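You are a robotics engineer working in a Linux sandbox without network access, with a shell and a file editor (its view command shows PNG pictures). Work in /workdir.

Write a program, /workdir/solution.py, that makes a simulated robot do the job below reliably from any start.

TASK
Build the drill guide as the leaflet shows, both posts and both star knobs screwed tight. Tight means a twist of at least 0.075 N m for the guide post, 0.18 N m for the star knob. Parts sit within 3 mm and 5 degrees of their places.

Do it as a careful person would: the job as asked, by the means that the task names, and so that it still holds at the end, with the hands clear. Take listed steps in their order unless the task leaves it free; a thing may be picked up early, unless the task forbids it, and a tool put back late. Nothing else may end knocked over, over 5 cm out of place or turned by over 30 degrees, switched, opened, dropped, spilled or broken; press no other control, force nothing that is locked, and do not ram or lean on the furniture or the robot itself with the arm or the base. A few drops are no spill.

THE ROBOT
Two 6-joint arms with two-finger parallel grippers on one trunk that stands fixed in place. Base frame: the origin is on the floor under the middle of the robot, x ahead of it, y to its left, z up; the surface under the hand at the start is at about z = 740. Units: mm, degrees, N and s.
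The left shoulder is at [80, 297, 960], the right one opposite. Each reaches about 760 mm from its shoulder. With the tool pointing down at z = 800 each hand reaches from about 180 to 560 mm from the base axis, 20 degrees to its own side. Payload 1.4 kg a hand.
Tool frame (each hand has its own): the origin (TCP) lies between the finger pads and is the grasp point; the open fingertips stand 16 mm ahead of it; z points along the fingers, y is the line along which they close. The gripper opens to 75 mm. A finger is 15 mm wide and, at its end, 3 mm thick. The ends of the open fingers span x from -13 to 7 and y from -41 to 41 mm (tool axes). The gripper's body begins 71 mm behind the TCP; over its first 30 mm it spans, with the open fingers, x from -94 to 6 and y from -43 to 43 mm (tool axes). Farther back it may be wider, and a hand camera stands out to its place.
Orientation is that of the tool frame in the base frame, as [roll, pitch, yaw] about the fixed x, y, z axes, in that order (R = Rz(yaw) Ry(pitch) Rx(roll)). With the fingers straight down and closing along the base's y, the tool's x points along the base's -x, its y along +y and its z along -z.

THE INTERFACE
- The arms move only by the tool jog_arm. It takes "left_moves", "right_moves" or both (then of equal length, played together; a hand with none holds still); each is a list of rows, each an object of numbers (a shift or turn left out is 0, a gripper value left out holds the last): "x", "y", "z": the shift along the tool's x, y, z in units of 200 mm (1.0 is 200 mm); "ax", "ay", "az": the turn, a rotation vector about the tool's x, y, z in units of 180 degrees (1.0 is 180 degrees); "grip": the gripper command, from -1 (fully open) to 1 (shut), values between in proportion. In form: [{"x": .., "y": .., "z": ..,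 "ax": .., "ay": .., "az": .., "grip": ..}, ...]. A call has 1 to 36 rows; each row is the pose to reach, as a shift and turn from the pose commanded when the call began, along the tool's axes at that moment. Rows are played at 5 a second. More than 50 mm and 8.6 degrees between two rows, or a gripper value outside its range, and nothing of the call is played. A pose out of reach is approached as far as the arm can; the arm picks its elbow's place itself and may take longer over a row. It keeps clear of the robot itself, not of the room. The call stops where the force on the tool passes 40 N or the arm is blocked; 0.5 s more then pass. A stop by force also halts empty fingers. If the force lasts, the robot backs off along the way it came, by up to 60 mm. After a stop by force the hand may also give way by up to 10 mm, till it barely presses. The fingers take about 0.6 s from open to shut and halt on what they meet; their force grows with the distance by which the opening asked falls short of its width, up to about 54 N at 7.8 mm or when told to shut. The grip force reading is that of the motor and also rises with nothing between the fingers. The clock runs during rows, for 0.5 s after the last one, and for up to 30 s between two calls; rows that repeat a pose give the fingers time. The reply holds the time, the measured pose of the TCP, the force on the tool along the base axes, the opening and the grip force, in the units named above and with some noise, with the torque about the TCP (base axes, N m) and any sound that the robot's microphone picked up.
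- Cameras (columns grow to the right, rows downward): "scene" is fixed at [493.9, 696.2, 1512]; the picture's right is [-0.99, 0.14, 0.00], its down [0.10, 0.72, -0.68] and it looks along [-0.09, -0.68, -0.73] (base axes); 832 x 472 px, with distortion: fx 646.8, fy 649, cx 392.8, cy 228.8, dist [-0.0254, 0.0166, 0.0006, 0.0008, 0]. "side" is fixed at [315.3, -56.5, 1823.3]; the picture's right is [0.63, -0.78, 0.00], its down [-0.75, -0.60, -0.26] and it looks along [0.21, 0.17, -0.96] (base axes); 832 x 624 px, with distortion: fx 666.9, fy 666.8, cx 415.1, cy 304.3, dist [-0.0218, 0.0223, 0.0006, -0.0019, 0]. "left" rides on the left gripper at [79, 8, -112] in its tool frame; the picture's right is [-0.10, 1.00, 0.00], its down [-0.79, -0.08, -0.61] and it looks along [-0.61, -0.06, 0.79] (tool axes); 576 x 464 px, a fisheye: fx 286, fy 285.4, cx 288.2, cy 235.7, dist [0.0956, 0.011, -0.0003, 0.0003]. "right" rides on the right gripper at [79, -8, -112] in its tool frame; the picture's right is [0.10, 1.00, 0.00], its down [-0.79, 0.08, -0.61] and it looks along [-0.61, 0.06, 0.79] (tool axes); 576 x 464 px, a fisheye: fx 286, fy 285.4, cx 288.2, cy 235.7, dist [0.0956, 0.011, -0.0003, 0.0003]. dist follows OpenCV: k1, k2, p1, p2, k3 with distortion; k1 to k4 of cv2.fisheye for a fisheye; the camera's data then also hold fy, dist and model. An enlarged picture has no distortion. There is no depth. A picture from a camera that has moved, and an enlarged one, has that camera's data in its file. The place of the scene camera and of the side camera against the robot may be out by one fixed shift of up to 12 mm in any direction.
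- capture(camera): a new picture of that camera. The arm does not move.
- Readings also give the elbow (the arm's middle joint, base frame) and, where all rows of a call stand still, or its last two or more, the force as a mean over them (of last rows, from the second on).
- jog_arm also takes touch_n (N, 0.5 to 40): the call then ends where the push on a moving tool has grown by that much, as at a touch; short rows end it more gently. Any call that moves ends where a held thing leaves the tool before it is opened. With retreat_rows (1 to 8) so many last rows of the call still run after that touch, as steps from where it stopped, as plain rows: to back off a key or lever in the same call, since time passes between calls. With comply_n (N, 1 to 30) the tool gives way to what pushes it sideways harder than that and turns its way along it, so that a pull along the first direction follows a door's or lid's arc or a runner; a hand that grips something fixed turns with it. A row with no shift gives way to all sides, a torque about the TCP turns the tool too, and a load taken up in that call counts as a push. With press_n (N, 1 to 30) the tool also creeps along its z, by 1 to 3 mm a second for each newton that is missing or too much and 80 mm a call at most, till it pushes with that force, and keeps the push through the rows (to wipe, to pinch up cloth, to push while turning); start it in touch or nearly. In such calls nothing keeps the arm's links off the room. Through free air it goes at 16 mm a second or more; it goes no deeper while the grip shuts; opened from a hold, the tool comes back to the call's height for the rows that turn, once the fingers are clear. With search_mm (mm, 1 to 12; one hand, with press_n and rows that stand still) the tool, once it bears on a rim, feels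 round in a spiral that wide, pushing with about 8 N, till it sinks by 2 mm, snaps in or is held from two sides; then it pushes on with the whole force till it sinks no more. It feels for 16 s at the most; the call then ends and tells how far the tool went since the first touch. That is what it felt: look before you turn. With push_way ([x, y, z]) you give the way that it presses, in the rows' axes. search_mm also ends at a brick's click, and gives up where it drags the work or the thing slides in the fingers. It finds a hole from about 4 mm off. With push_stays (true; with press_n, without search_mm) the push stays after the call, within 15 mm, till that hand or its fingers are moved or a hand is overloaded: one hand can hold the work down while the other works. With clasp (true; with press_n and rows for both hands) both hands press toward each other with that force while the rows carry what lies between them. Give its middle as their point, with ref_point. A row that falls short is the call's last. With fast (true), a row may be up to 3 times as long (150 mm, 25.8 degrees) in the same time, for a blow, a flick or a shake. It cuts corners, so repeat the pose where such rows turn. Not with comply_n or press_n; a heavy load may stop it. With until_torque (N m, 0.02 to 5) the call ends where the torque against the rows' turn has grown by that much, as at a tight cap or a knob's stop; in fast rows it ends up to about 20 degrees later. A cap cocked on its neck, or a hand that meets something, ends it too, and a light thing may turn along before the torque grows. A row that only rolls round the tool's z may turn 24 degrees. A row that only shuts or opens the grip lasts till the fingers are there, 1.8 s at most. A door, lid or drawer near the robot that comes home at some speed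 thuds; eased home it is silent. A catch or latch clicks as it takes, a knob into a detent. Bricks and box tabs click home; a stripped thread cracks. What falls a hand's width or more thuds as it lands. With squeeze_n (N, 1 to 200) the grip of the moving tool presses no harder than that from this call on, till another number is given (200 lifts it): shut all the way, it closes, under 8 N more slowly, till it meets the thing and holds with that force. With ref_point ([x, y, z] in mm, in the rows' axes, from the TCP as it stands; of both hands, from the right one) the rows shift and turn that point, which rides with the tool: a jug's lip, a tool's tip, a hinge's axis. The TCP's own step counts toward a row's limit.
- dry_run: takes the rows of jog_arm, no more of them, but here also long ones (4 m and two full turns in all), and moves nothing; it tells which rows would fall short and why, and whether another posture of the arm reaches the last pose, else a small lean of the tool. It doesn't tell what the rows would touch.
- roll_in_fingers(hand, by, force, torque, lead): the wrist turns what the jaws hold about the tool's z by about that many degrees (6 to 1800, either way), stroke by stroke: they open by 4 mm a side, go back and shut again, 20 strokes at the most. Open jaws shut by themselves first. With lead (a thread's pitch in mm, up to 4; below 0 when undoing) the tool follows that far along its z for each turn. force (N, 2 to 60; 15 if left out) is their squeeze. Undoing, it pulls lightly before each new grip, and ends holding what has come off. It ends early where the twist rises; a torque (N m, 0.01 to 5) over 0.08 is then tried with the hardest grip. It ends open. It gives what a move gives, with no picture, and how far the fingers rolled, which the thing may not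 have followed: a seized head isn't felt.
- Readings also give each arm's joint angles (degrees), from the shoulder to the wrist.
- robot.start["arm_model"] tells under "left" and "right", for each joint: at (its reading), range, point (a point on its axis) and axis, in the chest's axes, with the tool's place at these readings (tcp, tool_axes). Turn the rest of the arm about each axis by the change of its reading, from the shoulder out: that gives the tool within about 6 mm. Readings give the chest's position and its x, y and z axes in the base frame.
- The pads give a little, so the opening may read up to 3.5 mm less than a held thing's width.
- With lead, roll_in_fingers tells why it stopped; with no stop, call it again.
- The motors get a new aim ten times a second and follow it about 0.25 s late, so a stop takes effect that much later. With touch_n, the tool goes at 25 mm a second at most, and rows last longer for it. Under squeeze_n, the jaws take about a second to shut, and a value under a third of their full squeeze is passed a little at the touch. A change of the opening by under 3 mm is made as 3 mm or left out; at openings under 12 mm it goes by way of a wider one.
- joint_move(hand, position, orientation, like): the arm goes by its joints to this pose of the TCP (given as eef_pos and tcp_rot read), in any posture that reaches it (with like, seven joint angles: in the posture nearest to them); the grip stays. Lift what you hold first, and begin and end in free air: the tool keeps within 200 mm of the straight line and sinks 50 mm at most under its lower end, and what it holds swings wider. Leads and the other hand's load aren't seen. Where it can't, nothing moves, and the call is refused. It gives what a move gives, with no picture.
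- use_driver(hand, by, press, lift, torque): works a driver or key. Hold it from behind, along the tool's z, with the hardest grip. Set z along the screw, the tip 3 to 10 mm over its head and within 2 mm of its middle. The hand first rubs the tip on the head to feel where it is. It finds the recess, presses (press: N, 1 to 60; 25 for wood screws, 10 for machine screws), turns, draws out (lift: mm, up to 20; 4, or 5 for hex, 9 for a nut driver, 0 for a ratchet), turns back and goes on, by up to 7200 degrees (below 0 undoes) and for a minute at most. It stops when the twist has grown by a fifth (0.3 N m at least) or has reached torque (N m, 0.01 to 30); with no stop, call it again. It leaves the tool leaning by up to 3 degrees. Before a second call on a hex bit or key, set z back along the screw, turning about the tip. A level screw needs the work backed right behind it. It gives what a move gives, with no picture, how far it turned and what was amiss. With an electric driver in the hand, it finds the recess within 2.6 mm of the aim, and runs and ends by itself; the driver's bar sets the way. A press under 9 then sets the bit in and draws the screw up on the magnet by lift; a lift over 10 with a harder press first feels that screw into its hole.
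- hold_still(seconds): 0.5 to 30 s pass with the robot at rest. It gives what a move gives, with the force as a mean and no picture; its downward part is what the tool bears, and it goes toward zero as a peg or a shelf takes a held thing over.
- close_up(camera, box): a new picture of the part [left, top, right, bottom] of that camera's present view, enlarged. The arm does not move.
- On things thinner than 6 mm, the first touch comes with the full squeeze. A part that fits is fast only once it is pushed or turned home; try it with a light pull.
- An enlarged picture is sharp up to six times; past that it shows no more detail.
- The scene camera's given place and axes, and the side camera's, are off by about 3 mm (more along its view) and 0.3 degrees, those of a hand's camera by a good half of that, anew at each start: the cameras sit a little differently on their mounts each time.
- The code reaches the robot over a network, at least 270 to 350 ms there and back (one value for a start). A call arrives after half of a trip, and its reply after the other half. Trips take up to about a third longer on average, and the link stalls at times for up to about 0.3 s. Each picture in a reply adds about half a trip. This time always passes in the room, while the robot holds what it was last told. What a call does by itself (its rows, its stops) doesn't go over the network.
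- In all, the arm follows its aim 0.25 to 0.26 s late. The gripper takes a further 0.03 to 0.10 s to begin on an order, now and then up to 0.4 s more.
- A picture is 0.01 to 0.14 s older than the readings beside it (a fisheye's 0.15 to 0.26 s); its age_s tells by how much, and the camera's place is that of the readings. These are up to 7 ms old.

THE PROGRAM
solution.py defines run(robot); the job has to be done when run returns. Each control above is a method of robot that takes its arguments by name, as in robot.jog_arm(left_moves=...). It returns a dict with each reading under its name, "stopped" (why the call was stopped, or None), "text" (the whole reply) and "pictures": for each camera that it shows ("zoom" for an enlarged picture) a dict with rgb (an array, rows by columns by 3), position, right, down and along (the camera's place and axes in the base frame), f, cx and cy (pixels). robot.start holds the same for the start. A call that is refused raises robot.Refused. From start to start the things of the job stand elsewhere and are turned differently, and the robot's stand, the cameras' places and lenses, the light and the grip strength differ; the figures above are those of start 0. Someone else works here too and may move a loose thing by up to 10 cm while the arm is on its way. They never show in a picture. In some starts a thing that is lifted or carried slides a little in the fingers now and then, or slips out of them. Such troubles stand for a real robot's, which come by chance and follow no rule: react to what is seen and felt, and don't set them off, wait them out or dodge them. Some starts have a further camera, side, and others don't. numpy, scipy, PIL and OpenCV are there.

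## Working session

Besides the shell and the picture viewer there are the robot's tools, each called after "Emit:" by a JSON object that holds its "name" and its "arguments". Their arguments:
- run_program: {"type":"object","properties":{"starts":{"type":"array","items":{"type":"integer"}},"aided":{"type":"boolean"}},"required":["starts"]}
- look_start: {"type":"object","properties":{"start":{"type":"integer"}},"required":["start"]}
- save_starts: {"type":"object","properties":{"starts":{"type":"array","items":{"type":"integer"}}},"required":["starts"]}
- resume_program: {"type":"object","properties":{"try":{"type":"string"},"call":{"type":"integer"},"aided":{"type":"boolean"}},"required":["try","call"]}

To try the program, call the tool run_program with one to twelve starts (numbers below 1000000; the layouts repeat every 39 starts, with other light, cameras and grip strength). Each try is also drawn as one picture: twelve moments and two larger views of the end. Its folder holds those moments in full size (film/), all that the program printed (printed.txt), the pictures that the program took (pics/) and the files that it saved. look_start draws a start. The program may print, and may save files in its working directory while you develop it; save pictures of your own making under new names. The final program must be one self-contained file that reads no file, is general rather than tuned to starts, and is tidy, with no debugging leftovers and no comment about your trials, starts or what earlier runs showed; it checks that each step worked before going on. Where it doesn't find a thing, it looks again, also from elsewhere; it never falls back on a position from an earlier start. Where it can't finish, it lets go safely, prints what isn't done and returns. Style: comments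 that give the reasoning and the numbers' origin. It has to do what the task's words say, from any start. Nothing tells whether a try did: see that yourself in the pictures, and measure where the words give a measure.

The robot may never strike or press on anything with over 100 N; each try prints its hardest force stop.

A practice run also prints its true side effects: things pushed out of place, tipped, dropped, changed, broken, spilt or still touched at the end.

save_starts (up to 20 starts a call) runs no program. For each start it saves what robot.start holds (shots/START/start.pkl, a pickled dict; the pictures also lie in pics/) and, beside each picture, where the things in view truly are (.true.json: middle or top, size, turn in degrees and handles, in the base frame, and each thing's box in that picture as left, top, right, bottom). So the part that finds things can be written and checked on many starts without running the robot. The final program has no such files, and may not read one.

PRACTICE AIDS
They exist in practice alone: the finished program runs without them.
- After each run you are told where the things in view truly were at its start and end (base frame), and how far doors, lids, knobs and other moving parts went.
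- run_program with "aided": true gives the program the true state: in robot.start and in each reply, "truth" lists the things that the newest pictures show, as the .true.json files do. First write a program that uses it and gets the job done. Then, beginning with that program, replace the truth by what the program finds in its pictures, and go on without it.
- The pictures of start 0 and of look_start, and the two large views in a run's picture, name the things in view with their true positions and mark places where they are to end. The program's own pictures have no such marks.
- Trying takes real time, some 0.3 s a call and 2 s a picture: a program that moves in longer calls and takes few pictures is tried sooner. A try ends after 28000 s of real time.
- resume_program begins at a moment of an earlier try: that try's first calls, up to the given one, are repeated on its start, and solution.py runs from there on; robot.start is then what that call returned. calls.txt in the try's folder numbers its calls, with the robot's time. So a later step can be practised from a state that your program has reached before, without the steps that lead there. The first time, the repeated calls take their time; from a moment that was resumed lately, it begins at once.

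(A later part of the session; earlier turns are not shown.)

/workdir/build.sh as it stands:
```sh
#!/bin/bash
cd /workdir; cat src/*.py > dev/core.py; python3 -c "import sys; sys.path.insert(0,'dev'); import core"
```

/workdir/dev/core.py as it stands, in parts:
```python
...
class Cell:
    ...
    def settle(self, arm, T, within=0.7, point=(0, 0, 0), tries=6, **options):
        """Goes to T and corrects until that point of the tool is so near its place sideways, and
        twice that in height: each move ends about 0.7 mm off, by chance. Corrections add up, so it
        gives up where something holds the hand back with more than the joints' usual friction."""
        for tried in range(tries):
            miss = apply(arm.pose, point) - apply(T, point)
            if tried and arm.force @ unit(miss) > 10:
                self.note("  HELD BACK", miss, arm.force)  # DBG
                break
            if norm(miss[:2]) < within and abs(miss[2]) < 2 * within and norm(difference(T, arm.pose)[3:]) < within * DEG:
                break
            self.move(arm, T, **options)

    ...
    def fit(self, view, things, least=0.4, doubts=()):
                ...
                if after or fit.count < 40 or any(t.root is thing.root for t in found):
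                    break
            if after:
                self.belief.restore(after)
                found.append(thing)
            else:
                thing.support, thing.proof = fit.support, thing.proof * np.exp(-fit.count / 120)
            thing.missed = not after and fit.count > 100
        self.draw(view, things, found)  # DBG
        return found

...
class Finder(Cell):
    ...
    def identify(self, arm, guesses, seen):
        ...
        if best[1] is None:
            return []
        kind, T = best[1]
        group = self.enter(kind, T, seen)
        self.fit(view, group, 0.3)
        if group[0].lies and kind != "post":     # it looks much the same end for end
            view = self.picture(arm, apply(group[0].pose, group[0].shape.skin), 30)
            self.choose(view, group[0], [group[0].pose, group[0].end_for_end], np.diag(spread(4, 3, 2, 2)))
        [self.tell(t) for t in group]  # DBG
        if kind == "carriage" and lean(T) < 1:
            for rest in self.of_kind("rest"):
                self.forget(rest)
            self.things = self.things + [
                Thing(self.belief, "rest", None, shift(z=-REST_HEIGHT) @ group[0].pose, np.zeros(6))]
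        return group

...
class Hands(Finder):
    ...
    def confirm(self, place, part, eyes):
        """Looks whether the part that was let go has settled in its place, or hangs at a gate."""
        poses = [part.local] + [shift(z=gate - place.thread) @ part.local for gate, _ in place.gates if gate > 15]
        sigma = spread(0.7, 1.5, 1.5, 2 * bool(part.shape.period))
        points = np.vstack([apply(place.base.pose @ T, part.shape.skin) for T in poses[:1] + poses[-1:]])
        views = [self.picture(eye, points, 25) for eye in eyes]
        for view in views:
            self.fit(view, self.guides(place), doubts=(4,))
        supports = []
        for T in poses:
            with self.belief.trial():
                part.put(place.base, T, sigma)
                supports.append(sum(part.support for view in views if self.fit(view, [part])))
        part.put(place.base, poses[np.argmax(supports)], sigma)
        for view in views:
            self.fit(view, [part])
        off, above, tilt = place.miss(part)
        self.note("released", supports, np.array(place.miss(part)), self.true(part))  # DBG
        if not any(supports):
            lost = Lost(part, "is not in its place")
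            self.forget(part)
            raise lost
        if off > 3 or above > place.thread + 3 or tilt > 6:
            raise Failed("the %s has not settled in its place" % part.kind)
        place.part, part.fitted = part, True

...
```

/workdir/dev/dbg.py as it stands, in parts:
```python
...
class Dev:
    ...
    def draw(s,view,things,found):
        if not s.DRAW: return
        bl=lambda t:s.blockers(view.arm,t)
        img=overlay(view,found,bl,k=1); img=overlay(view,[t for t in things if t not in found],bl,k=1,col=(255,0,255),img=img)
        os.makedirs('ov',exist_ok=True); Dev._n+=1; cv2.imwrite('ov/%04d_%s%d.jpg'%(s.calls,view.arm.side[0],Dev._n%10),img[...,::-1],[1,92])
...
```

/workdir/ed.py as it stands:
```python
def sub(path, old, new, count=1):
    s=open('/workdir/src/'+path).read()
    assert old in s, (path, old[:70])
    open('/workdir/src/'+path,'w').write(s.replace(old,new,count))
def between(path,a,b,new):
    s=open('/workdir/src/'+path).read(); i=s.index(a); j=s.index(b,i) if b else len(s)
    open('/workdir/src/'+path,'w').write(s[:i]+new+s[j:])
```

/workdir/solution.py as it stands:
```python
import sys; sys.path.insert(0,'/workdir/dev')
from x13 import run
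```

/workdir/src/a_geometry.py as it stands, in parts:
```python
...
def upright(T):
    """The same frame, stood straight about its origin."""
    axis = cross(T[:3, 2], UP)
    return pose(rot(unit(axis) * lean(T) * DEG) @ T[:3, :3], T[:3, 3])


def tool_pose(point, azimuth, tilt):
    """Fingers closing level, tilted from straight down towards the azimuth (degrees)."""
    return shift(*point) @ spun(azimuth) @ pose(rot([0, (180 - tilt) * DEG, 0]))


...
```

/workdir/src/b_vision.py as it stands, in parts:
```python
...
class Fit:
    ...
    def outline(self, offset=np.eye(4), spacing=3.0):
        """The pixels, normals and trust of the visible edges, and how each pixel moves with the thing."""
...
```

```bash
cd /workdir; cat > header.txt <<'EOF'
"""Builds the drill guide: insert, bush, two posts, two seats, two springs, carriage, yoke, two knobs.

The arms' readings are off by more than the parts' play, so everything is done by the two hand
cameras. Each part has a model of its edges, which is fitted to the pictures. One Kalman filter
holds the poses of all parts together with the errors of both arms and cameras; so the gap between
a held part and its hole is known much better than the place of either.

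Each step takes a part, lines it up from two sides, lowers it with a light push, lets go and looks
whether it has settled. Posts and knobs are then turned until the fingers slip on them. A part that
was moved or has slipped out is sought again, and the step begins anew.

Units are mm, degrees, N and N m; poses are 4 x 4 matrices in the robot's base frame.
"""
EOF
cat > final.py <<'EOF'
import glob,ast,re,sys
src=open('header.txt').read()+''.join(open(f).read() for f in sorted(glob.glob('src/*.py')))
out=''.join(l for l in src.splitlines(True) if not l.rstrip().endswith('# DBG'))
out=re.sub(r'\n\n\n+(?=[ ]+\S)','\n\n',out); out=re.sub(r'\n{4,}','\n\n\n',out)
tree=ast.parse(out)
assert 'DBG' not in out and 'self.note' not in out and 'self.tell' not in out and 'self.draw(' not in out and 'self.true' not in out
names=[n.id for n in ast.walk(tree) if isinstance(n,ast.Name) and isinstance(n.ctx,ast.Load)]+[n.attr for n in ast.walk(tree) if isinstance(n,ast.Attribute) and isinstance(n.ctx,ast.Load)]
for n in ast.walk(tree):
    if isinstance(n,(ast.FunctionDef,ast.ClassDef)) and n.name not in names and not n.name.startswith('__') and n.name!='run': print('unused def',n.name)
    if isinstance(n,ast.Name) and isinstance(n.ctx,ast.Store) and n.id not in names and n.id!='_': print('unused name',n.id,n.lineno)
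    if isinstance(n,ast.Attribute) and isinstance(n.ctx,ast.Store) and n.attr not in names: print('unused attr',n.attr,n.lineno)
    if isinstance(n,ast.FunctionDef):
        loads={m.id for m in ast.walk(n) if isinstance(m,ast.Name) and isinstance(m.ctx,ast.Load)}
        for m in ast.walk(n):
            if isinstance(m,ast.Name) and isinstance(m.ctx,ast.Store) and m.id not in loads and m.id!='_': print('unused local',n.name,m.id,m.lineno)
        for a in n.args.args:
            if a.arg not in loads and a.arg!='self': print('unused arg',n.name,a.arg)
print(len(out.splitlines()),'lines; longest',max(map(len,out.splitlines())), 'over120:',sum(len(l)>120 for l in out.splitlines()))
open(sys.argv[1] if sys.argv[1:] else 'solution.py','w').write(out)
EOF
cp solution.py stub.py; python3 final.py; python3 -c "import solution"; cat dev/dbg.py | head -90
```

```text
unused def upright
unused local place trust 989
2467 lines; longest 129 over120: 9
import sys; sys.path.insert(0,'/workdir/dev')
from core import *
import pickle,time
np.set_printoptions(suppress=True,linewidth=200,precision=2)
KIND={'drill guide base':'base','centre insert':'insert','spring seat':'seat','top yoke':'yoke','chuck carriage':'carriage','star knob':'knob','return spring':'spring','guide post':'post','drill bush':'bush','post rack':'rack','carriage rest':'rest'}
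def overlay(view,things,blockers,path=None,k=2,col=(0,255,0),img=None):
    if img is None:
        g=(view.rgb/255.)**0.7*255
        img=cv2.resize(g.astype(np.uint8),None,fx=k,fy=k,interpolation=cv2.INTER_CUBIC)
    for t in things:
        if t.kind=='rest': continue
        try: F=Fit(view,t,lambda:blockers(t)); F.view=view; px=F.outline(spacing=4)[0]
        except Exception as e: continue
        for x,y in px[view.within(px,0)]:
            cv2.circle(img,(int((x+.5)*k),int((y+.5)*k)),1 if k>1 else 0,col,-1)
    if path: cv2.imwrite(path,img[...,::-1])
    return img

import os
class Dev:
    """Mixed into the job in practice runs."""
    _log=None; _n=0; calls=0; clock=0; truth={}; DRAW=True
    def note(s,*a):
        if Dev._log is None: Dev._log=open('log.txt','w')
        if a[0] in('FAILED','  STUCK'): s.dump()
        print('%3d %5.0f'%(s.calls,s.clock),*[np.round(x,2) if isinstance(x,(float,np.ndarray,list)) and not (isinstance(x,list) and x and not isinstance(x[0],float)) else x for x in a],file=Dev._log,flush=True)
    _ring=collections.deque(maxlen=4)
    def fit(s,view,things,*a,**k):
        if s.DRAW and (things or a):
            d={k:v for k,v in s.__dict__.items() if k not in('robot','reply')}
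            try: Dev._ring.append((s.calls,pickle.dumps((d,Dev._pic,view.arm.side,[s.things.index(t) for t in things],a,k))))
            except Exception: pass
        return super().fit(view,things,*a,**k)
    _pic=None
    def dump(s):
        os.makedirs('snap',exist_ok=True)
        for i,(c,b) in enumerate(Dev._ring): open('snap/%04d_%d.pkl'%(c,i),'wb').write(b)
        Dev._ring.clear()
    def call(s,name,**kw):
        r=super().call(name,**kw)
        if name in('capture','close_up'): Dev._pic=dict(list(r['pictures'].values())[0])
        pass; s.calls+=1; s.clock=r.get('clock',s.clock)
        if r.get('stopped'): s.note('   STOP',name,r['stopped'][:110])
        for line in r['text'].split('\n'):
            if name not in('capture','close_up') and not line.startswith(('left','right','chest','clock','stopped')): s.note('   TEXT',line[:150])
        if 'truth' in r:
            s.truth=r['truth']; s.watch_truth()
        s.reply=r
        return r
    _last={}
    def watch_truth(s):
        # logs things that moved or tipped while no hand held their kind
        for kind in set(KIND.values()):
            now=[x for x in s.truth if KIND.get(x['name'])==kind]
            old=Dev._last.setdefault(kind,[])
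            held=any(a.held and a.held.kind==kind for a in s.arms)
            for x in now:
                c=np.array(x['centre'])
                near=[o for o in old if norm(np.array(o['centre'])-c)<4 and abs((o.get('tilt') or 0)-(x.get('tilt') or 0))<8]
                if not near:
                    if not held and len(old)>=COUNTS.get(kind,1): s.note('   TRUTH moved',kind,x['centre'],'tilt',x.get('tilt'),'yaw',x['yaw'])
                    old.append(x)
                else: near[0].update(x) if held else None
    def draw(s,view,things,found):
        if not s.DRAW: return
        bl=lambda t:s.blockers(view.arm,t)
        img=overlay(view,found,bl,k=1); img=overlay(view,[t for t in things if t not in found],bl,k=1,col=(255,0,255),img=img)
        os.makedirs('ov',exist_ok=True); Dev._n+=1; cv2.imwrite('ov/%04d_%s%d.jpg'%(s.calls,view.arm.side[0],Dev._n%10),img[...,::-1],[1,92])
    def tell(s,t):
        c=apply(t.pose,t.shape.bounds[0]); tr=[x for x in s.truth if KIND.get(x['name'])==t.kind]
        x=min(tr,key=lambda x:norm(np.array(x['centre'])-c)) if tr else None
        s.note('  ',t.kind,'believed',c,'foot %.1f lean %.1f'%(t.pose[2,3],lean(t.pose)),*(['true',x['centre'],x['foot_top_z'],x.get('tilt'),x['yaw']] if x else []))
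    def true(s,t):
        c=apply(t.pose,t.shape.bounds[0]); tr=[x for x in s.truth if KIND.get(x['name'])==t.kind]
        x=min(tr,key=lambda x:norm(np.array(x['centre'])-c)) if tr else None
        return x and '%s z%d t%s y%d'%([int(v) for v in x['centre'][:2]],x['foot_top_z'][0],x.get('tilt'),x['yaw'])
    def checkpoint(s,tag):
        r,s.robot=s.robot,None; rep,s.reply=getattr(s,'reply',None),None
        pickle.dump(s.__dict__,open('ck_%s.pkl'%tag,'wb')); s.robot=r; s.reply=rep; s.note('CHECKPOINT',tag,'call',s.calls)
    @classmethod
    def restore(cls,robot,run,tag):
        s=cls.__new__(cls); s.__dict__.update(pickle.load(open(f'/workdir/runs/{run}/ck_{tag}.pkl','rb'))); s.robot=robot; return s
    def from_truth(s):
        for t in s.robot.start['truth']:
            if t['name'] in KIND:
                s.things.append(Thing(s.belief,KIND[t['name']],None,shift(*t['centre'][:2],t['foot_top_z'][0])@spun(t['yaw']),spread(1.5,.1,.05,1*bool(SHAPES[KIND[t['name']]].period)) if KIND[t['name']]!='post' else spread(1,.3,1,0)))
        g=lambda k:[t for t in s.things if t.kind==k]
        if not g('rest'): s.things.append(Thing(s.belief,'rest',None,shift(z=-14)@g('carriage')[0].pose,spread(1,.1,.05,1)))
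        for t in g('post')+g('bush'): t.hand_over(g('rack')[0])
        g('carriage')[0].hand_over(g('rest')[0])
```

```bash
cd /workdir; grep -n "def upright" -A6 src/*.py; grep -n "upright(" src/*.py dev/*.py | head; sed -n 975,1003p solution.py; awk 'length>120{print FILENAME": "FNR": "length}' solution.py
```

```text
src/a_geometry.py:107:def upright(T):
src/a_geometry.py-108-    """The same frame, stood straight about its origin."""
src/a_geometry.py-109-    axis = cross(T[:3, 2], UP)
src/a_geometry.py-110-    return pose(rot(unit(axis) * lean(T) * DEG) @ T[:3, :3], T[:3, 3])
src/a_geometry.py-111-
src/a_geometry.py-112-
src/a_geometry.py-113-def tool_pose(point, azimuth, tilt):
src/a_geometry.py:107:def upright(T):
dev/core.py:107:def upright(T):
        solve(), and a list of angles to try about them, each with the motion that it makes."""
        H = self.sway()
        cov = H @ self.belief.cov @ H.T
        axes = np.eye(6)[3:6 if self.thing.shape.period else 5]
        variances, ways = np.linalg.eigh(axes @ cov @ axes.T)
        wide = variances > (4 * DEG) ** 2
        axes, variances = ways.T[wide] @ axes, variances[wide]
        counts = np.minimum(2 * np.sqrt(variances) / DEG, (self.thing.shape.period or 180) / 2) // 5
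        grid = itertools.product(*(np.arange(-n, n + 1) * 5 * DEG for n in counts))
        return axes, [(np.array(angles), cov @ axes.T @ (angles / variances)) for angles in grid]

    def place(self, limit, axes, turns):
        """Slides the outline, with each of the turns, over the picture as far as the filter is
        unsure, and takes the best match. False if the thing is out of sight."""
        pixels, normals, trust, motion = self.outline(spacing=5)
        if self.view.within(pixels).sum() < 10:
            return False
        G = motion.mean(0) @ self.sway()
        unsure = G @ self.belief.cov @ G.T + 4 * np.eye(2)
        reach = int(min(3.5 * np.sqrt(np.linalg.eigvalsh(unsure)[1]), limit))
        grid = np.stack(np.meshgrid(*[np.arange(-reach, reach + 1)] * 2), 2) + G @ self.change
        likely = np.exp(-0.012 * np.einsum("ijk,kl,ijl->ij", grid, np.linalg.inv(unsure), grid))
        best = -1, None, None
        for angles, change in turns:
            outline = self.outline(step(change), 5)[:2] if change.any() else (pixels, normals)
            if len(outline[0]) > 0.5 * len(pixels):
                score = self.view.match(*outline, reach) * likely
                if score.max() > best[0]:
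                    row, column = np.unravel_index(score.argmax(), score.shape)
solution.py: 435: 121
solution.py: 1214: 122
solution.py: 1446: 121
solution.py: 1503: 124
solution.py: 1505: 129
solution.py: 1832: 128
solution.py: 1840: 122
solution.py: 2145: 128
solution.py: 2386: 122
```

```bash
cd /workdir; cat > /tmp/e4.py <<'EOF'
from ed import *
between('a_geometry.py','def upright(T):','def tool_pose(','')
sub('b_vision.py','pixels, normals, trust, motion = self.outline(spacing=5)','pixels, normals, _, motion = self.outline(spacing=5)')
EOF
PYTHONPATH=. python3 /tmp/e4.py; ./build.sh; python3 final.py; python3 -c "import solution"
```

```text
2461 lines; longest 129 over120: 9
```

Emit:
{"name": "run_program", "arguments": {"starts": [100,101,102,103,104,105,106,107,108,109]}}

```text
start 100: the program ran to its end; ended at 1542 s after 765 calls; force stops 0; side effects: none; picture: runs/035_start100/film.png
truly, at the start (base frame, mm): drill guide base middle [424.0, -39.0, 753.0], turned -72.0 degrees; centre insert middle [399.0, 145.0, 752.0], turned -71.0 degrees; drill bush middle [592.0, 42.0, 770.0], turned -123.0 degrees; spring seat middle [440.0, 223.0, 747.0], turned -57.0 degrees; return spring middle [346.0, 227.0, 767.0], turned -102.0 degrees; spring seat middle [460.0, 277.0, 747.0], turned -98.0 degrees; return spring middle [558.0, 278.0, 767.0], turned -56.0 degrees; chuck carriage middle [610.0, -255.0, 806.0], turned -125.0 degrees; top yoke middle [456.0, -254.0, 748.0], turned -90.0 degrees; guide post middle [660.0, 147.0, 836.0], turned -33.0 degrees; star knob middle [330.0, -249.0, 750.0], turned -35.0 degrees; guide post middle [624.0, 92.0, 836.0], turned -33.0 degrees; star knob middle [388.0, -316.0, 750.0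], turned -8.0 degrees; post rack middle [624.0, 92.0, 757.0], turned -123.0 degrees; carriage rest middle [610.0, -255.0, 776.0], turned -125.0 degrees
truly, at the end (base frame, mm): drill guide base middle [360.0, 1.0, 753.0], turned -90.0 degrees; centre insert middle [361.0, 1.0, 757.0], turned -112.0 degrees; drill bush middle [361.0, 1.0, 765.0], turned -129.0 degrees; spring seat middle [361.0, -59.0, 773.0], turned -106.0 degrees; return spring middle [360.0, 60.0, 807.0], turned -112.0 degrees; spring seat middle [361.0, 61.0, 773.0], turned -129.0 degrees; return spring middle [362.0, -58.0, 807.0], turned -87.0 degrees; chuck carriage middle [360.0, 2.0, 839.0], turned -90.0 degrees; top yoke middle [361.0, 1.0, 914.0], turned -90.0 degrees; guide post middle [360.0, 61.0, 843.0], turned -59.0 degrees; star knob middle [361.0, -59.0, 932.0], turned -27.0 degrees; guide post middle [361.0, -59.0, 843.0], turned -70.0 degrees; star knob middle [360.0, 61.0, 932.0], turned -16.0 degrees; carriage rest middle [607.0, -255.0, 776.0], turned -125.0 degrees
The drill guide is built.

start 101: the program ran to its end; ended at 1587 s after 761 calls; force stops 0; side effects: none; picture: runs/035_start101/film.png
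truly, at the start (base frame, mm): drill guide base middle [414.0, 24.0, 753.0], turned -66.0 degrees; centre insert middle [447.0, 198.0, 752.0], turned -88.0 degrees; drill bush middle [604.0, 113.0, 770.0], turned -103.0 degrees; spring seat middle [510.0, 231.0, 747.0], turned -87.0 degrees; return spring middle [340.0, 213.0, 767.0], turned -91.0 degrees; spring seat middle [418.0, 347.0, 747.0], turned -110.0 degrees; return spring middle [390.0, 231.0, 767.0], turned -95.0 degrees; chuck carriage middle [577.0, -68.0, 806.0], turned -96.0 degrees; top yoke middle [410.0, -199.0, 748.0], turned -83.0 degrees; guide post middle [631.0, 235.0, 836.0], turned -13.0 degrees; star knob middle [310.0, -316.0, 750.0], turned -5.0 degrees; guide post middle [617.0, 172.0, 836.0], turned -13.0 degrees; star knob middle [511.0, -273.0, 750.0], turned 1.0 degrees; carriage rest middle [577.0, -68.0, 776.0], turned -96.0 degrees; post rack middle [617.0, 171.0, 757.0], turned -103.0 degrees
truly, at the end (base frame, mm): drill guide base middle [360.0, -2.0, 753.0], turned -90.0 degrees; centre insert middle [361.0, -2.0, 757.0], turned -93.0 degrees; drill bush middle [361.0, -2.0, 765.0], turned -140.0 degrees; spring seat middle [360.0, 58.0, 773.0], turned -136.0 degrees; return spring middle [360.0, -62.0, 807.0], turned -134.0 degrees; spring seat middle [360.0, -62.0, 773.0], turned 178.0 degrees; return spring middle [361.0, 58.0, 807.0], turned -144.0 degrees; chuck carriage middle [360.0, -2.0, 839.0], turned -90.0 degrees; top yoke middle [360.0, -1.0, 914.0], turned -90.0 degrees; guide post middle [360.0, 58.0, 843.0], turned -29.0 degrees; star knob middle [360.0, 58.0, 932.0], turned 41.0 degrees; guide post middle [360.0, -62.0, 843.0], turned -50.0 degrees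; star knob middle [360.0, -62.0, 932.0], turned -28.0 degrees
The drill guide is built.

start 102: the program ran to its end; ended at 1593 s after 776 calls; force stops 0; side effects: none; picture: runs/035_start102/film.png
truly, at the start (base frame, mm): drill guide base middle [423.0, 88.0, 753.0], turned -78.0 degrees; centre insert middle [461.0, 227.0, 752.0], turned -121.0 degrees; drill bush middle [613.0, 194.0, 770.0], turned -92.0 degrees; spring seat middle [378.0, 228.0, 747.0], turned -63.0 degrees; return spring middle [298.0, 227.0, 767.0], turned -100.0 degrees; spring seat middle [503.0, 386.0, 747.0], turned -79.0 degrees; return spring middle [433.0, 312.0, 767.0], turned -67.0 degrees; chuck carriage middle [577.0, -98.0, 806.0], turned -110.0 degrees; top yoke middle [361.0, -126.0, 748.0], turned -57.0 degrees; guide post middle [617.0, 319.0, 836.0], turned -2.0 degrees; star knob middle [351.0, -264.0, 750.0], turned -3.0 degrees; guide post middle [615.0, 254.0, 836.0], turned -2.0 degrees; star knob middle [557.0, -293.0, 750.0], turned 13.0 degrees; post rack middle [615.0, 254.0, 757.0], turned -92.0 degrees; carriage rest middle [577.0, -98.0, 776.0], turned -110.0 degrees
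truly, at the end (base frame, mm): drill guide base middle [360.0, 59.0, 753.0], turned -90.0 degrees; centre insert middle [361.0, 59.0, 757.0], turned -119.0 degrees; drill bush middle [361.0, 59.0, 765.0], turned -130.0 degrees; spring seat middle [360.0, 119.0, 773.0], turned -64.0 degrees; return spring middle [360.0, 120.0, 807.0], turned -77.0 degrees; spring seat middle [360.0, -1.0, 773.0], turned -154.0 degrees; return spring middle [361.0, 0.0, 807.0], turned -134.0 degrees; chuck carriage middle [360.0, 59.0, 839.0], turned -90.0 degrees; top yoke middle [360.0, 58.0, 914.0], turned -91.0 degrees; guide post middle [360.0, -1.0, 843.0], turned -51.0 degrees; star knob middle [360.0, 119.0, 932.0], turned -4.0 degrees; guide post middle [360.0, 119.0, 843.0], turned -20.0 degrees; star knob middle [360.0, -1.0, 932.0], turned 33.0 degrees; post rack middle [615.0, 254.0, 757.0], turned -92.0 degrees
The drill guide is built.

start 103: the program ran to its end; ended at 1529 s after 753 calls; force stops 0; side effects: none; picture: runs/035_start103/film.png
truly, at the start (base frame, mm): drill guide base middle [412.0, -19.0, 753.0], turned -111.0 degrees; centre insert middle [466.0, 126.0, 752.0], turned -91.0 degrees; drill bush middle [638.0, 44.0, 770.0], turned -73.0 degrees; spring seat middle [473.0, 182.0, 747.0], turned -97.0 degrees; return spring middle [522.0, 124.0, 767.0], turned -105.0 degrees; spring seat middle [455.0, 239.0, 747.0], turned -93.0 degrees; return spring middle [400.0, 188.0, 767.0], turned -112.0 degrees; chuck carriage middle [636.0, -186.0, 806.0], turned -84.0 degrees; top yoke middle [357.0, -255.0, 748.0], turned -115.0 degrees; guide post middle [602.0, 164.0, 836.0], turned 17.0 degrees; star knob middle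 [561.0, -288.0, 750.0], turned 34.0 degrees; guide post middle [621.0, 101.0, 836.0], turned 17.0 degrees; star knob middle [367.0, -402.0, 750.0], turned 6.0 degrees; post rack middle [621.0, 101.0, 757.0], turned -73.0 degrees
truly, at the end (base frame, mm): drill guide base middle [363.0, 4.0, 753.0], turned -89.0 degrees; centre insert middle [364.0, 5.0, 757.0], turned -103.0 degrees; drill bush middle [364.0, 5.0, 765.0], turned -58.0 degrees; spring seat middle [362.0, 64.0, 773.0], turned -139.0 degrees; return spring middle [363.0, 64.0, 807.0], turned -117.0 degrees; spring seat middle [363.0, -55.0, 773.0], turned -159.0 degrees; return spring middle [365.0, -55.0, 807.0], turned -137.0 degrees; chuck carriage middle [363.0, 5.0, 839.0], turned -89.0 degrees; top yoke middle [364.0, 4.0, 914.0], turned -89.0 degrees; guide post middle [364.0, -56.0, 843.0], turned -20.0 degrees; star knob middle [363.0, 64.0, 932.0], turned 44.0 degrees; guide post middle [363.0, 64.0, 843.0], turned 1.0 degrees; star knob middle [364.0, -56.0, 932.0], turned 29.0 degrees
Trying again: the spring is no longer where it was
The drill guide is built.

start 104: the program ran to its end; ended at 1565 s after 757 calls; force stops 0; side effects: none; picture: runs/035_start104/film.png
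truly, at the start (base frame, mm): drill guide base middle [466.0, -15.0, 753.0], turned -76.0 degrees; centre insert middle [433.0, 129.0, 752.0], turned -60.0 degrees; drill bush middle [689.0, 87.0, 770.0], turned -63.0 degrees; spring seat middle [409.0, 196.0, 747.0], turned -75.0 degrees; return spring middle [498.0, 113.0, 767.0], turned -97.0 degrees; spring seat middle [517.0, 277.0, 747.0], turned -125.0 degrees; return spring middle [442.0, 250.0, 767.0], turned -79.0 degrees; chuck carriage middle [656.0, -186.0, 806.0], turned -60.0 degrees; top yoke middle [486.0, -255.0, 748.0], turned -105.0 degrees; guide post middle [631.0, 198.0, 836.0], turned 27.0 degrees; star knob middle [395.0, -263.0, 750.0], turned 22.0 degrees; guide post middle [661.0, 140.0, 836.0], turned 27.0 degrees; star knob middle [529.0, -379.0, 750.0], turned 34.0 degrees; carriage rest middle [656.0, -186.0, 776.0], turned -60.0 degrees
truly, at the end (base frame, mm): drill guide base middle [363.0, 0.0, 753.0], turned -90.0 degrees; centre insert middle [364.0, 0.0, 757.0], turned -68.0 degrees; drill bush middle [364.0, 0.0, 765.0], turned -110.0 degrees; spring seat middle [363.0, 61.0, 773.0], turned -117.0 degrees; return spring middle [364.0, 60.0, 807.0], turned -127.0 degrees; spring seat middle [364.0, -60.0, 773.0], turned 170.0 degrees; return spring middle [364.0, -60.0, 807.0], turned -111.0 degrees; chuck carriage middle [363.0, 1.0, 839.0], turned -90.0 degrees; top yoke middle [363.0, 0.0, 914.0], turned -90.0 degrees; guide post middle [363.0, -60.0, 843.0], turned -10.0 degrees; star knob middle [363.0, -60.0, 932.0], turned 30.0 degrees; guide post middle [363.0, 60.0, 843.0], turned 0.0 degrees; star knob middle [363.0, 60.0, 932.0], turned 44.0 degrees
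Trying again: the knob is no longer where it was
The drill guide is built.

start 105: the program ran to its end; ended at 1593 s after 782 calls; force stops 0; side effects: none; picture: runs/035_start105/film.png
truly, at the start (base frame, mm): drill guide base middle [402.0, 1.0, 753.0], turned -92.0 degrees; centre insert middle [492.0, 173.0, 752.0], turned -80.0 degrees; drill bush middle [639.0, 90.0, 770.0], turned -102.0 degrees; spring seat middle [410.0, 271.0, 747.0], turned -125.0 degrees; return spring middle [333.0, 185.0, 767.0], turned -117.0 degrees; spring seat middle [399.0, 366.0, 747.0], turned -71.0 degrees; return spring middle [556.0, 342.0, 767.0], turned -122.0 degrees; chuck carriage middle [557.0, -162.0, 806.0], turned -90.0 degrees; top yoke middle [419.0, -200.0, 748.0], turned -91.0 degrees; guide post middle [665.0, 213.0, 836.0], turned -12.0 degrees; star knob middle [468.0, -360.0, 750.0], turned 8.0 degrees; guide post middle [651.0, 149.0, 836.0], turned -12.0 degrees; star knob middle [520.0, -327.0, 750.0], turned -31.0 degrees; post rack middle [651.0, 149.0, 757.0], turned -102.0 degrees; carriage rest middle [557.0, -162.0, 776.0], turned -90.0 degrees
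truly, at the end (base frame, mm): drill guide base middle [359.0, 4.0, 753.0], turned -90.0 degrees; centre insert middle [360.0, 3.0, 757.0], turned -139.0 degrees; drill bush middle [360.0, 3.0, 765.0], turned -140.0 degrees; spring seat middle [360.0, -56.0, 773.0], turned -157.0 degrees; return spring middle [360.0, -56.0, 807.0], turned -143.0 degrees; spring seat middle [360.0, 64.0, 773.0], turned -132.0 degrees; return spring middle [359.0, 65.0, 807.0], turned 176.0 degrees; chuck carriage middle [360.0, 4.0, 839.0], turned -90.0 degrees; top yoke middle [360.0, 3.0, 914.0], turned -90.0 degrees; guide post middle [359.0, -56.0, 843.0], turned -60.0 degrees; star knob middle [360.0, 64.0, 932.0], turned 43.0 degrees; guide post middle [360.0, 64.0, 843.0], turned -39.0 degrees; star knob middle [359.0, -56.0, 932.0], turned -31.0 degrees; carriage rest middle [557.0, -162.0, 776.0], turned -90.0 degrees
The drill guide is built.

start 106: the program ran to its end; ended at 1578 s after 769 calls; force stops 0; side effects: none; picture: runs/035_start106/film.png
truly, at the start (base frame, mm): drill guide base middle [453.0, -64.0, 753.0], turned -99.0 degrees; centre insert middle [532.0, 70.0, 752.0], turned -80.0 degrees; drill bush middle [698.0, 77.0, 770.0], turned -56.0 degrees; spring seat middle [549.0, 166.0, 747.0], turned -96.0 degrees; return spring middle [490.0, 163.0, 767.0], turned -127.0 degrees; spring seat middle [433.0, 258.0, 747.0], turned -96.0 degrees; return spring middle [476.0, 109.0, 767.0], turned -84.0 degrees; chuck carriage middle [695.0, -230.0, 806.0], turned -72.0 degrees; top yoke middle [446.0, -253.0, 748.0], turned -93.0 degrees; guide post middle [628.0, 180.0, 836.0], turned 34.0 degrees; star knob middle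 [369.0, -381.0, 750.0], turned 1.0 degrees; guide post middle [665.0, 127.0, 836.0], turned 34.0 degrees; star knob middle [562.0, -314.0, 750.0], turned -5.0 degrees; post rack middle [665.0, 126.0, 757.0], turned -56.0 degrees
truly, at the end (base frame, mm): drill guide base middle [362.0, -1.0, 753.0], turned -89.0 degrees; centre insert middle [363.0, -1.0, 757.0], turned -84.0 degrees; drill bush middle [363.0, -1.0, 765.0], turned -121.0 degrees; spring seat middle [362.0, 59.0, 773.0], turned -147.0 degrees; return spring middle [364.0, -61.0, 807.0], turned -158.0 degrees; spring seat middle [364.0, -61.0, 773.0], turned -156.0 degrees; return spring middle [362.0, 59.0, 807.0], turned -77.0 degrees; chuck carriage middle [362.0, 0.0, 839.0], turned -89.0 degrees; top yoke middle [363.0, -1.0, 914.0], turned -89.0 degrees; guide post middle [364.0, -61.0, 843.0], turned -19.0 degrees; star knob middle [364.0, -61.0, 932.0], turned 29.0 degrees; guide post middle [361.0, 59.0, 843.0], turned 0.0 degrees; star knob middle [361.0, 59.0, 932.0], turned -20.0 degrees
The drill guide is built.

start 107: the program ran to its end; ended at 1601 s after 814 calls; force stops 1, the hardest at 40 N; side effects: none; picture: runs/035_start107/film.png
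truly, at the start (base frame, mm): drill guide base middle [433.0, -7.0, 753.0], turned -82.0 degrees; centre insert middle [463.0, 140.0, 752.0], turned -105.0 degrees; drill bush middle [565.0, 31.0, 770.0], turned -91.0 degrees; spring seat middle [379.0, 145.0, 747.0], turned -93.0 degrees; return spring middle [328.0, 219.0, 767.0], turned -81.0 degrees; spring seat middle [541.0, 288.0, 747.0], turned -62.0 degrees; return spring middle [426.0, 254.0, 767.0], turned -100.0 degrees; chuck carriage middle [587.0, -170.0, 806.0], turned -76.0 degrees; top yoke middle [469.0, -256.0, 748.0], turned -97.0 degrees; guide post middle [567.0, 156.0, 836.0], turned -1.0 degrees; star knob middle [405.0, -390.0, 750.0], turned -34.0 degrees; guide post middle [566.0, 91.0, 836.0], turned -1.0 degrees; star knob middle [562.0, -335.0, 750.0], turned 30.0 degrees
truly, at the end (base frame, mm): drill guide base middle [360.0, 3.0, 753.0], turned -89.0 degrees; centre insert middle [360.0, 3.0, 757.0], turned -74.0 degrees; drill bush middle [361.0, 3.0, 765.0], turned -90.0 degrees; spring seat middle [361.0, -57.0, 773.0], turned -101.0 degrees; return spring middle [359.0, 62.0, 807.0], turned -85.0 degrees; spring seat middle [359.0, 63.0, 773.0], turned -119.0 degrees; return spring middle [360.0, -58.0, 807.0], turned -126.0 degrees; chuck carriage middle [360.0, 3.0, 839.0], turned -89.0 degrees; top yoke middle [360.0, 2.0, 914.0], turned -89.0 degrees; guide post middle [361.0, -57.0, 843.0], turned -39.0 degrees; star knob middle [361.0, -57.0, 932.0], turned -31.0 degrees; guide post middle [359.0, 63.0, 843.0], turned -19.0 degrees; star knob middle [359.0, 63.0, 932.0], turned 42.0 degrees; carriage rest middle [582.0, -172.0, 776.0], turned -77.0 degrees
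Trying again: the insert is no longer where it was
The drill guide is built.

start 108: the program ran to its end; ended at 1659 s after 818 calls; force stops 0; side effects: none; picture: runs/035_start108/film.png
truly, at the start (base frame, mm): drill guide base middle [407.0, 64.0, 753.0], turned -116.0 degrees; centre insert middle [557.0, 104.0, 752.0], turned -82.0 degrees; drill bush middle [651.0, 132.0, 770.0], turned -90.0 degrees; spring seat middle [391.0, 249.0, 747.0], turned -112.0 degrees; return spring middle [306.0, 196.0, 767.0], turned -80.0 degrees; spring seat middle [457.0, 285.0, 747.0], turned -108.0 degrees; return spring middle [548.0, 317.0, 767.0], turned -68.0 degrees; chuck carriage middle [659.0, -111.0, 806.0], turned -96.0 degrees; top yoke middle [371.0, -138.0, 748.0], turned -67.0 degrees; guide post middle [650.0, 257.0, 836.0], turned 0.0 degrees; star knob middle [444.0, -278.0, 750.0], turned -12.0 degrees; guide post middle [650.0, 192.0, 836.0], turned 0.0 degrees; star knob middle [587.0, -137.0, 750.0], turned -4.0 degrees
truly, at the end (base frame, mm): drill guide base middle [361.0, 45.0, 753.0], turned -90.0 degrees; centre insert middle [361.0, 45.0, 757.0], turned -88.0 degrees; drill bush middle [361.0, 44.0, 765.0], turned -117.0 degrees; spring seat middle [361.0, 105.0, 773.0], turned -118.0 degrees; return spring middle [362.0, 105.0, 807.0], turned -67.0 degrees; spring seat middle [361.0, -14.0, 773.0], turned -159.0 degrees; return spring middle [361.0, -15.0, 807.0], turned -137.0 degrees; chuck carriage middle [361.0, 45.0, 839.0], turned -90.0 degrees; top yoke middle [361.0, 44.0, 914.0], turned -90.0 degrees; guide post middle [361.0, -15.0, 843.0], turned -49.0 degrees; star knob middle [361.0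, -15.0, 932.0], turned -26.0 degrees; guide post middle [361.0, 105.0, 843.0], turned -20.0 degrees; star knob middle [361.0, 105.0, 932.0], turned -16.0 degrees
The drill guide is built.

start 109: the program ran to its end; ended at 1587 s after 803 calls; force stops 0; side effects: none; picture: runs/035_start109/film.png
truly, at the start (base frame, mm): drill guide base middle [436.0, -18.0, 753.0], turned -100.0 degrees; centre insert middle [415.0, 120.0, 752.0], turned -113.0 degrees; drill bush middle [615.0, 157.0, 770.0], turned -98.0 degrees; spring seat middle [500.0, 180.0, 747.0], turned -101.0 degrees; return spring middle [336.0, 206.0, 767.0], turned -70.0 degrees; spring seat middle [435.0, 274.0, 747.0], turned -128.0 degrees; return spring middle [377.0, 291.0, 767.0], turned -55.0 degrees; chuck carriage middle [578.0, -277.0, 806.0], turned -102.0 degrees; top yoke middle [407.0, -240.0, 748.0], turned -86.0 degrees; guide post middle [632.0, 281.0, 836.0], turned -8.0 degrees; star knob middle [423.0, -388.0, 750.0], turned -23.0 degrees; guide post middle [623.0, 216.0, 836.0], turned -8.0 degrees; star knob middle [484.0, -267.0, 750.0], turned 26.0 degrees; carriage rest middle [578.0, -277.0, 776.0], turned -102.0 degrees; post rack middle [623.0, 216.0, 757.0], turned -98.0 degrees
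truly, at the end (base frame, mm): drill guide base middle [360.0, -19.0, 753.0], turned -89.0 degrees; centre insert middle [360.0, -19.0, 757.0], turned -117.0 degrees; drill bush middle [361.0, -19.0, 765.0], turned -140.0 degrees; spring seat middle [361.0, -79.0, 773.0], turned -120.0 degrees; return spring middle [360.0, 41.0, 807.0], turned -120.0 degrees; spring seat middle [359.0, 41.0, 773.0], turned -161.0 degrees; return spring middle [362.0, -79.0, 807.0], turned -67.0 degrees; chuck carriage middle [360.0, -18.0, 839.0], turned -89.0 degrees; top yoke middle [360.0, -19.0, 914.0], turned -90.0 degrees; guide post middle [361.0, -79.0, 843.0], turned -60.0 degrees; star knob middle [359.0, 41.0, 932.0], turned -20.0 degrees; guide post middle [359.0, 41.0, 843.0], turned -29.0 degrees; star knob middle [361.0, -79.0, 932.0], turned 28.0 degrees; carriage rest middle [574.0, -278.0, 776.0], turned -102.0 degrees; post rack middle [623.0, 216.0, 757.0], turned -98.0 degrees
Trying again: the spring slipped out of the fingers
Trying again: things have moved round the knob
The drill guide is built.
```

```bash
cd /workdir; cp solution.py solution_v1.py; cp -r src src_v8; ls runs/035_start107; grep -n -i -E "stop|force" runs/035_start107/calls.txt | grep -v -i "torque" | head; sed -n 1,5p runs/035_start107/calls.txt | cut -c1-200; cat runs/035_start107/printed.txt
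```

```text
calls.txt
film
film.png
pics
printed.txt
solution.py
1 2.8 s jog_arm
2 3.2 s close_up
3 3.8 s capture
4 4.3 s close_up
5 5.3 s close_up
Trying again: the insert is no longer where it was
The drill guide is built.
```

View /workdir/runs/035_start107/film.png

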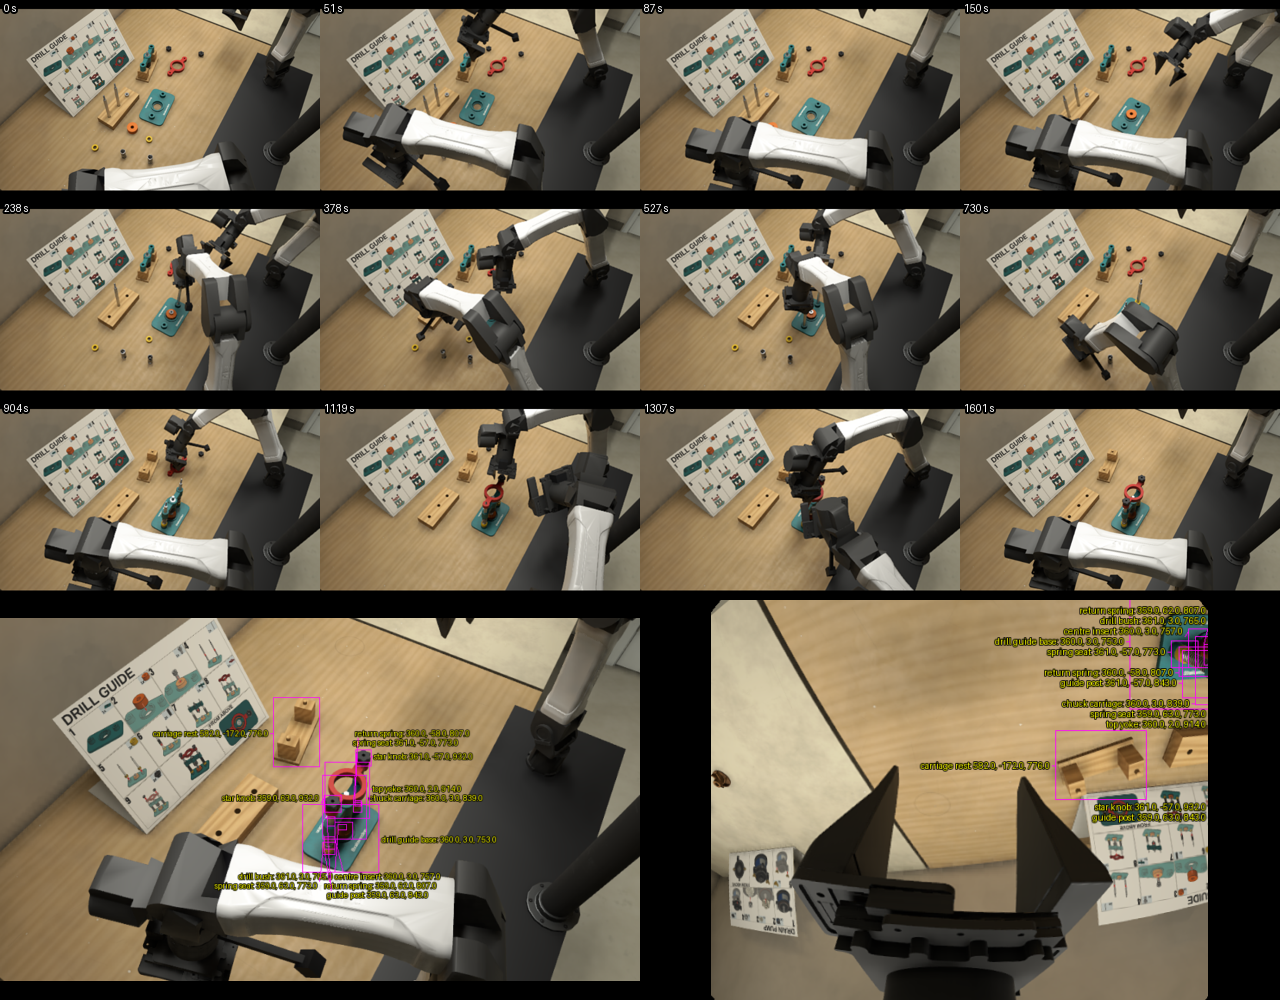

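```bash
cd /workdir; grep -l CRASH runs/0[23]*/log.txt; python3 - <<'EOF'
import glob,re,numpy as np
R={'40':[],'24':[]}
for f in sorted(glob.glob('runs/03[12]_*/log.txt')):
    cur=[]
    for l in open(f):
        w=l.split()
        if len(w)>3 and w[2]=='stroke': cur.append((w[3],float(w[4]),w[5]=='True',float(w[6])))
        if len(w)>2 and w[2]=='screwed' and cur:
            free=[c[3] for c in cur[1:-4] if not c[2]]
            R[cur[0][0]].append((np.median(free),cur[-4][3],cur[-3][3],cur[-2][3],cur[-1][3],cur[-2][1],cur[-1][1],len(cur),f[5:16])); cur=[]
for k,v in R.items():
    a=np.array([x[:8] for x in v]); print(k,len(a),'cols: free, stop1, stop2, slip1, slip2, turn1, turn2, n')
    np.set_printoptions(precision=2,suppress=True,linewidth=150)
    print(' median',np.median(a,0)); d=np.abs(a[:,1:5]-a[:,:1]); print(' rise over free: median',np.median(d,0),'min',d.min(0)); print(' best rise per part sorted',np.sort(d.max(1)))
EOF
grep -E "stroke|home|screwed" runs/031_start2[0-9]/log.txt | cut -d: -f2 | tail -8 | cut -c1-130
```

```text
40 27 cols: free, stop1, stop2, slip1, slip2, turn1, turn2, n
 median [ 0.06 -0.11 -0.13  0.15  0.15 39.   39.   10.  ]
 rise over free: median [0.16 0.19 0.1  0.09] min [0.12 0.09 0.01 0.01]
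 best rise per part sorted [0.15 0.15 0.15 0.16 0.17 0.18 0.18 0.19 0.19 0.19 0.19 0.19 0.2  0.2  0.2  0.2  0.2  0.2  0.2  0.21 0.21 0.21 0.21 0.21 0.24 0.26 0.28]
24 14 cols: free, stop1, stop2, slip1, slip2, turn1, turn2, n
 median [ 0.08 -0.1  -0.1   0.4   0.24 63.   63.5  18.5 ]
 rise over free: median [0.16 0.17 0.32 0.18] min [0.12 0.   0.02 0.01]
 best rise per part sorted [0.16 0.16 0.17 0.21 0.23 0.26 0.32 0.32 0.36 0.36 0.43 0.46 0.49 0.5 ]
214   421 stroke 40 159 False 0.06 dz -1.8 gap 11.2 left 2.20 [343, 63] z753 t0 y-89 [344, 3] z740 t0 y-89
219   437 stroke 40 159 False 0.06 dz -1.9 gap 11.2 left 1.61 [343, 63] z753 t0 y114 [344, 3] z740 t0 y-89
224   454 stroke 40 131 True -0.1 dz -1.3 gap 11.2 left 0.84 [343, 63] z752 t0 y-11 [344, 3] z740 t0 y-89
228   462 stroke 40 4 True -0.15 dz -0.0 gap 11.2 left 0.25 [343, 63] z752 t0 y-18 [344, 3] z740 t0 y-89
231   464   home? -0.23 0.84
234   470 stroke 40 40 False 0.16 dz -2.2 gap 11.1 left -0.04 [343, 63] z752 t0 y-19 [344, 3] z740 t0 y-89
239   478 stroke 40 39 False 0.16 dz -2.5 gap 11.2 left -0.03 [343, 63] z752 t0 y-19 [344, 3] z740 t0 y-89
241   482 screwed [ 0.43 -0.03  0.3 ] [343, 63] z752 t0 y-19
```

```bash
cd /workdir; grep -il "crack" runs/*/log.txt runs/*/printed.txt 2>/dev/null | head; grep -H " stroke " runs/*/log.txt | awk '{split($1,a,"_"); k=a[1]" sq"$(NF>0?4:4); print a[1], $0}' | grep -oE "^runs/[0-9]+ .* stroke [0-9]+" | awk '{print $1,$NF}' | sort | uniq -c | awk '{printf "%s:%s(%s) ",substr($2,6),$3,$1}'; echo; ls dev/*.py | tr '\n' ' '; grep -l "roll_in" dev/x*.py
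```

```text
016:0(2) 016:1(2) 016:10(1) 016:2(2) 016:3(2) 016:4(2) 016:5(2) 016:6(2) 016:7(2) 016:8(2) 016:9(1) 020:0(1) 020:1(1) 020:10(1) 020:11(1) 020:12(1) 020:13(1) 020:14(1) 020:15(1) 020:16(1) 020:17(1) 020:18(1) 020:19(1) 020:2(1) 020:20(1) 020:21(1) 020:22(1) 020:23(1) 020:24(1) 020:25(1) 020:26(1) 020:27(1) 020:28(1) 020:29(1) 020:3(1) 020:4(1) 020:5(1) 020:6(1) 020:7(1) 020:8(1) 020:9(1) 025:12(5) 025:18(2) 025:22(3) 025:25(2) 025:28(31) 025:32(30) 025:40(2) 025:45(3) 025:54(8) 026:24(67) 026:40(114) 029:24(144) 029:40(122) 030:24(103) 030:40(150) 031:40(100) 032:24(272) 032:40(172) 033:40(62) 
dev/col1.py dev/core.py dev/dbg.py dev/err1.py dev/err2.py dev/errdata.py dev/exp_base.py dev/feas1.py dev/fr1.py dev/fr2.py dev/geo.py dev/grip1.py dev/grip2.py dev/grip3.py dev/heldstat.py dev/idstat.py dev/lab.py dev/lay.py dev/mask1.py dev/mask2.py dev/mc.py dev/meas1.py dev/off1.py dev/off2.py dev/off3.py dev/off4.py dev/play1.py dev/reach2.py dev/sim.py dev/t1.py dev/tint1.py dev/vis0.py dev/x1.py dev/x10.py dev/x11.py dev/x12.py dev/x13.py dev/x2.py dev/x3.py dev/x4.py dev/x5.py dev/x6.py dev/x7.py dev/x8.py dev/x9.py 
```

```bash
cd /workdir; cat dev/x11.py | head -50; for f in runs/025_*/log.txt; do grep -E "stroke|=====|screwed" $f | awk '/=====/{print} /stroke/{if($4!=28&&$4!=32 || $6=="True")print $4,$5,$6,$7,$(NF-5),$(NF-4)}' | tr '\n' ';' | cut -c1-900; echo; done
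```

```text
from dbg import *
import traceback
class J(Dev,Job): pass
def run(robot):
    s=J(robot); s.truth=robot.start.get('truth',{})
    try:
        s.survey(); s.persist(s.draw_base_near)
        L,R=s.arms
        # the right hand's camera housing, seen by the left camera
        s.park(R); s.park(L)
        base=s.of_kind('base')[0]
        for k,(az,tilt) in enumerate(((0,10),(60,10),(110,10))):
            s.travel(R,tool_pose((400,-40,860),az,tilt)); s.look(R,[base])
            if k==0:
                T=tool_pose((0,0,0),-80,62); T=shift(*(np.array([330,230,1010])-apply(T,L.mount[:3,3])))@T
                s.travel(L,T); s.look(L,[base])
            pts=np.vstack([apply(T,sh.skin) for sh,T in R.solids()[:4]])
            v=s.picture(L,pts,10); img=cv2.resize(((v.rgb/255.)**0.55*255).astype(np.uint8),None,fx=2,fy=2,interpolation=cv2.INTER_CUBIC)
            pickle.dump((v.rgb,v.f,v.centre,v.fisheye,v.k,L.camera.pose,R.pose),open('cam%d.pkl'%k,'wb'))
            for xs,ys,zs in (((-14,75),(-14,14),(-138,-124)),((72,104),(-22,22),(-148,-113))):
                c=np.array(list(itertools.product(xs,ys,zs)),float); px=(v.pixels_of(apply(R.pose,c))*2+1).astype(int)
                for i in range(8):
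                    for b in (1,2,4):
                        if not i&b: cv2.line(img,tuple(px[i].tolist()),tuple(px[i|b].tolist()),(0,255,0),1)
            cv2.imwrite('cam%d.png'%k,img[...,::-1])
        s.park(L)
        car=s.of_kind('carriage')[0]; g=GRIPS['carriage']
        _,arm,way,_=s.plan(car,lambda a,w:0,(0,))
        az0=heading(way[:3,2]); tilt=np.arccos(-way[2,2])/DEG
        s.travel(arm,shift(z=50)@car.pose@way,g.opening); s.look(arm,[car])
        for d in (0,10,20,30,-10,-20):
            w=g.way(az0+d,tilt)
            if arm.posture(car.pose@w) is None: continue
            s.settle(arm,shift(z=20)@car.pose@w); car.doubt(2); s.look(arm,[car]); s.settle(arm,car.pose@w); s.set_gap(arm,0,squeeze_n=54)
            s.note('AZ',az0+d,'tilt',tilt,'gap',arm.gap,s.true(car)); s.set_gap(arm,g.opening)
        s.back_off(arm,car,50)
        s.clear_away()
    except Failed as e: s.note('GAVE UP',e)
    except Exception: s.note('CRASH',traceback.format_exc())
 26    23 ===== insert real 33; 61    70 ===== bush real 74; 93   116 ===== post real 117;32 118 True -0.13 y-19 [474,;32 8 True -0.09 y-24 [474,;12 39 False 0.15 y-24 [474,;22 39 False 0.16 y-25 [474,;45 39 False 0.13 y-28 [474,;54 39 False 0.17 y-28 [474,;54 38 False 0.2 y-28 [474,;213   356 ===== post real 306;

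 39    29 ===== insert real 46; 69    71 ===== bush real 87;106   122 ===== post real 135;32 134 True -0.04 y-34 [398,;32 7 True -0.06 y-37 [398,;12 40 False 0.09 y-37 [398,;22 40 False 0.1 y-38 [398,;45 39 False 0.19 y-43 [398,;54 39 False 0.25 y-43 [398,;54 38 False 0.15 y-43 [398,;228   359 ===== post real 313;32 132 True -0.15 y-34 [398,;32 5 True -0.08 y-42 [399,;12 39 False 0.06 y-42 [399,;22 39 False 0.1 y-43 [399,;45 39 False 0.15 y-43 [399,;54 39 False 0.2 y-43 [399,;54 39 False 0.21 y-43 [399,;349   599 ===== seat real 509;383   652 ===== seat real 556;418   707 ===== spring real 605;451   760 ===== spring real 651;482   808 ===== carriage real 688;533   878 ===== yoke real 757;572   932 ===== knob real 813;28 101 True -0.06 y29 [399,;28 22 True -0.16 y27 [399,;12 38 False 0.23 y22 [399,;18 38 False 0.41 y20 [399,;25 38 False 0.42 y16 [399,;40 38 False 0.34 y14 [399,;54 40 Fals
```

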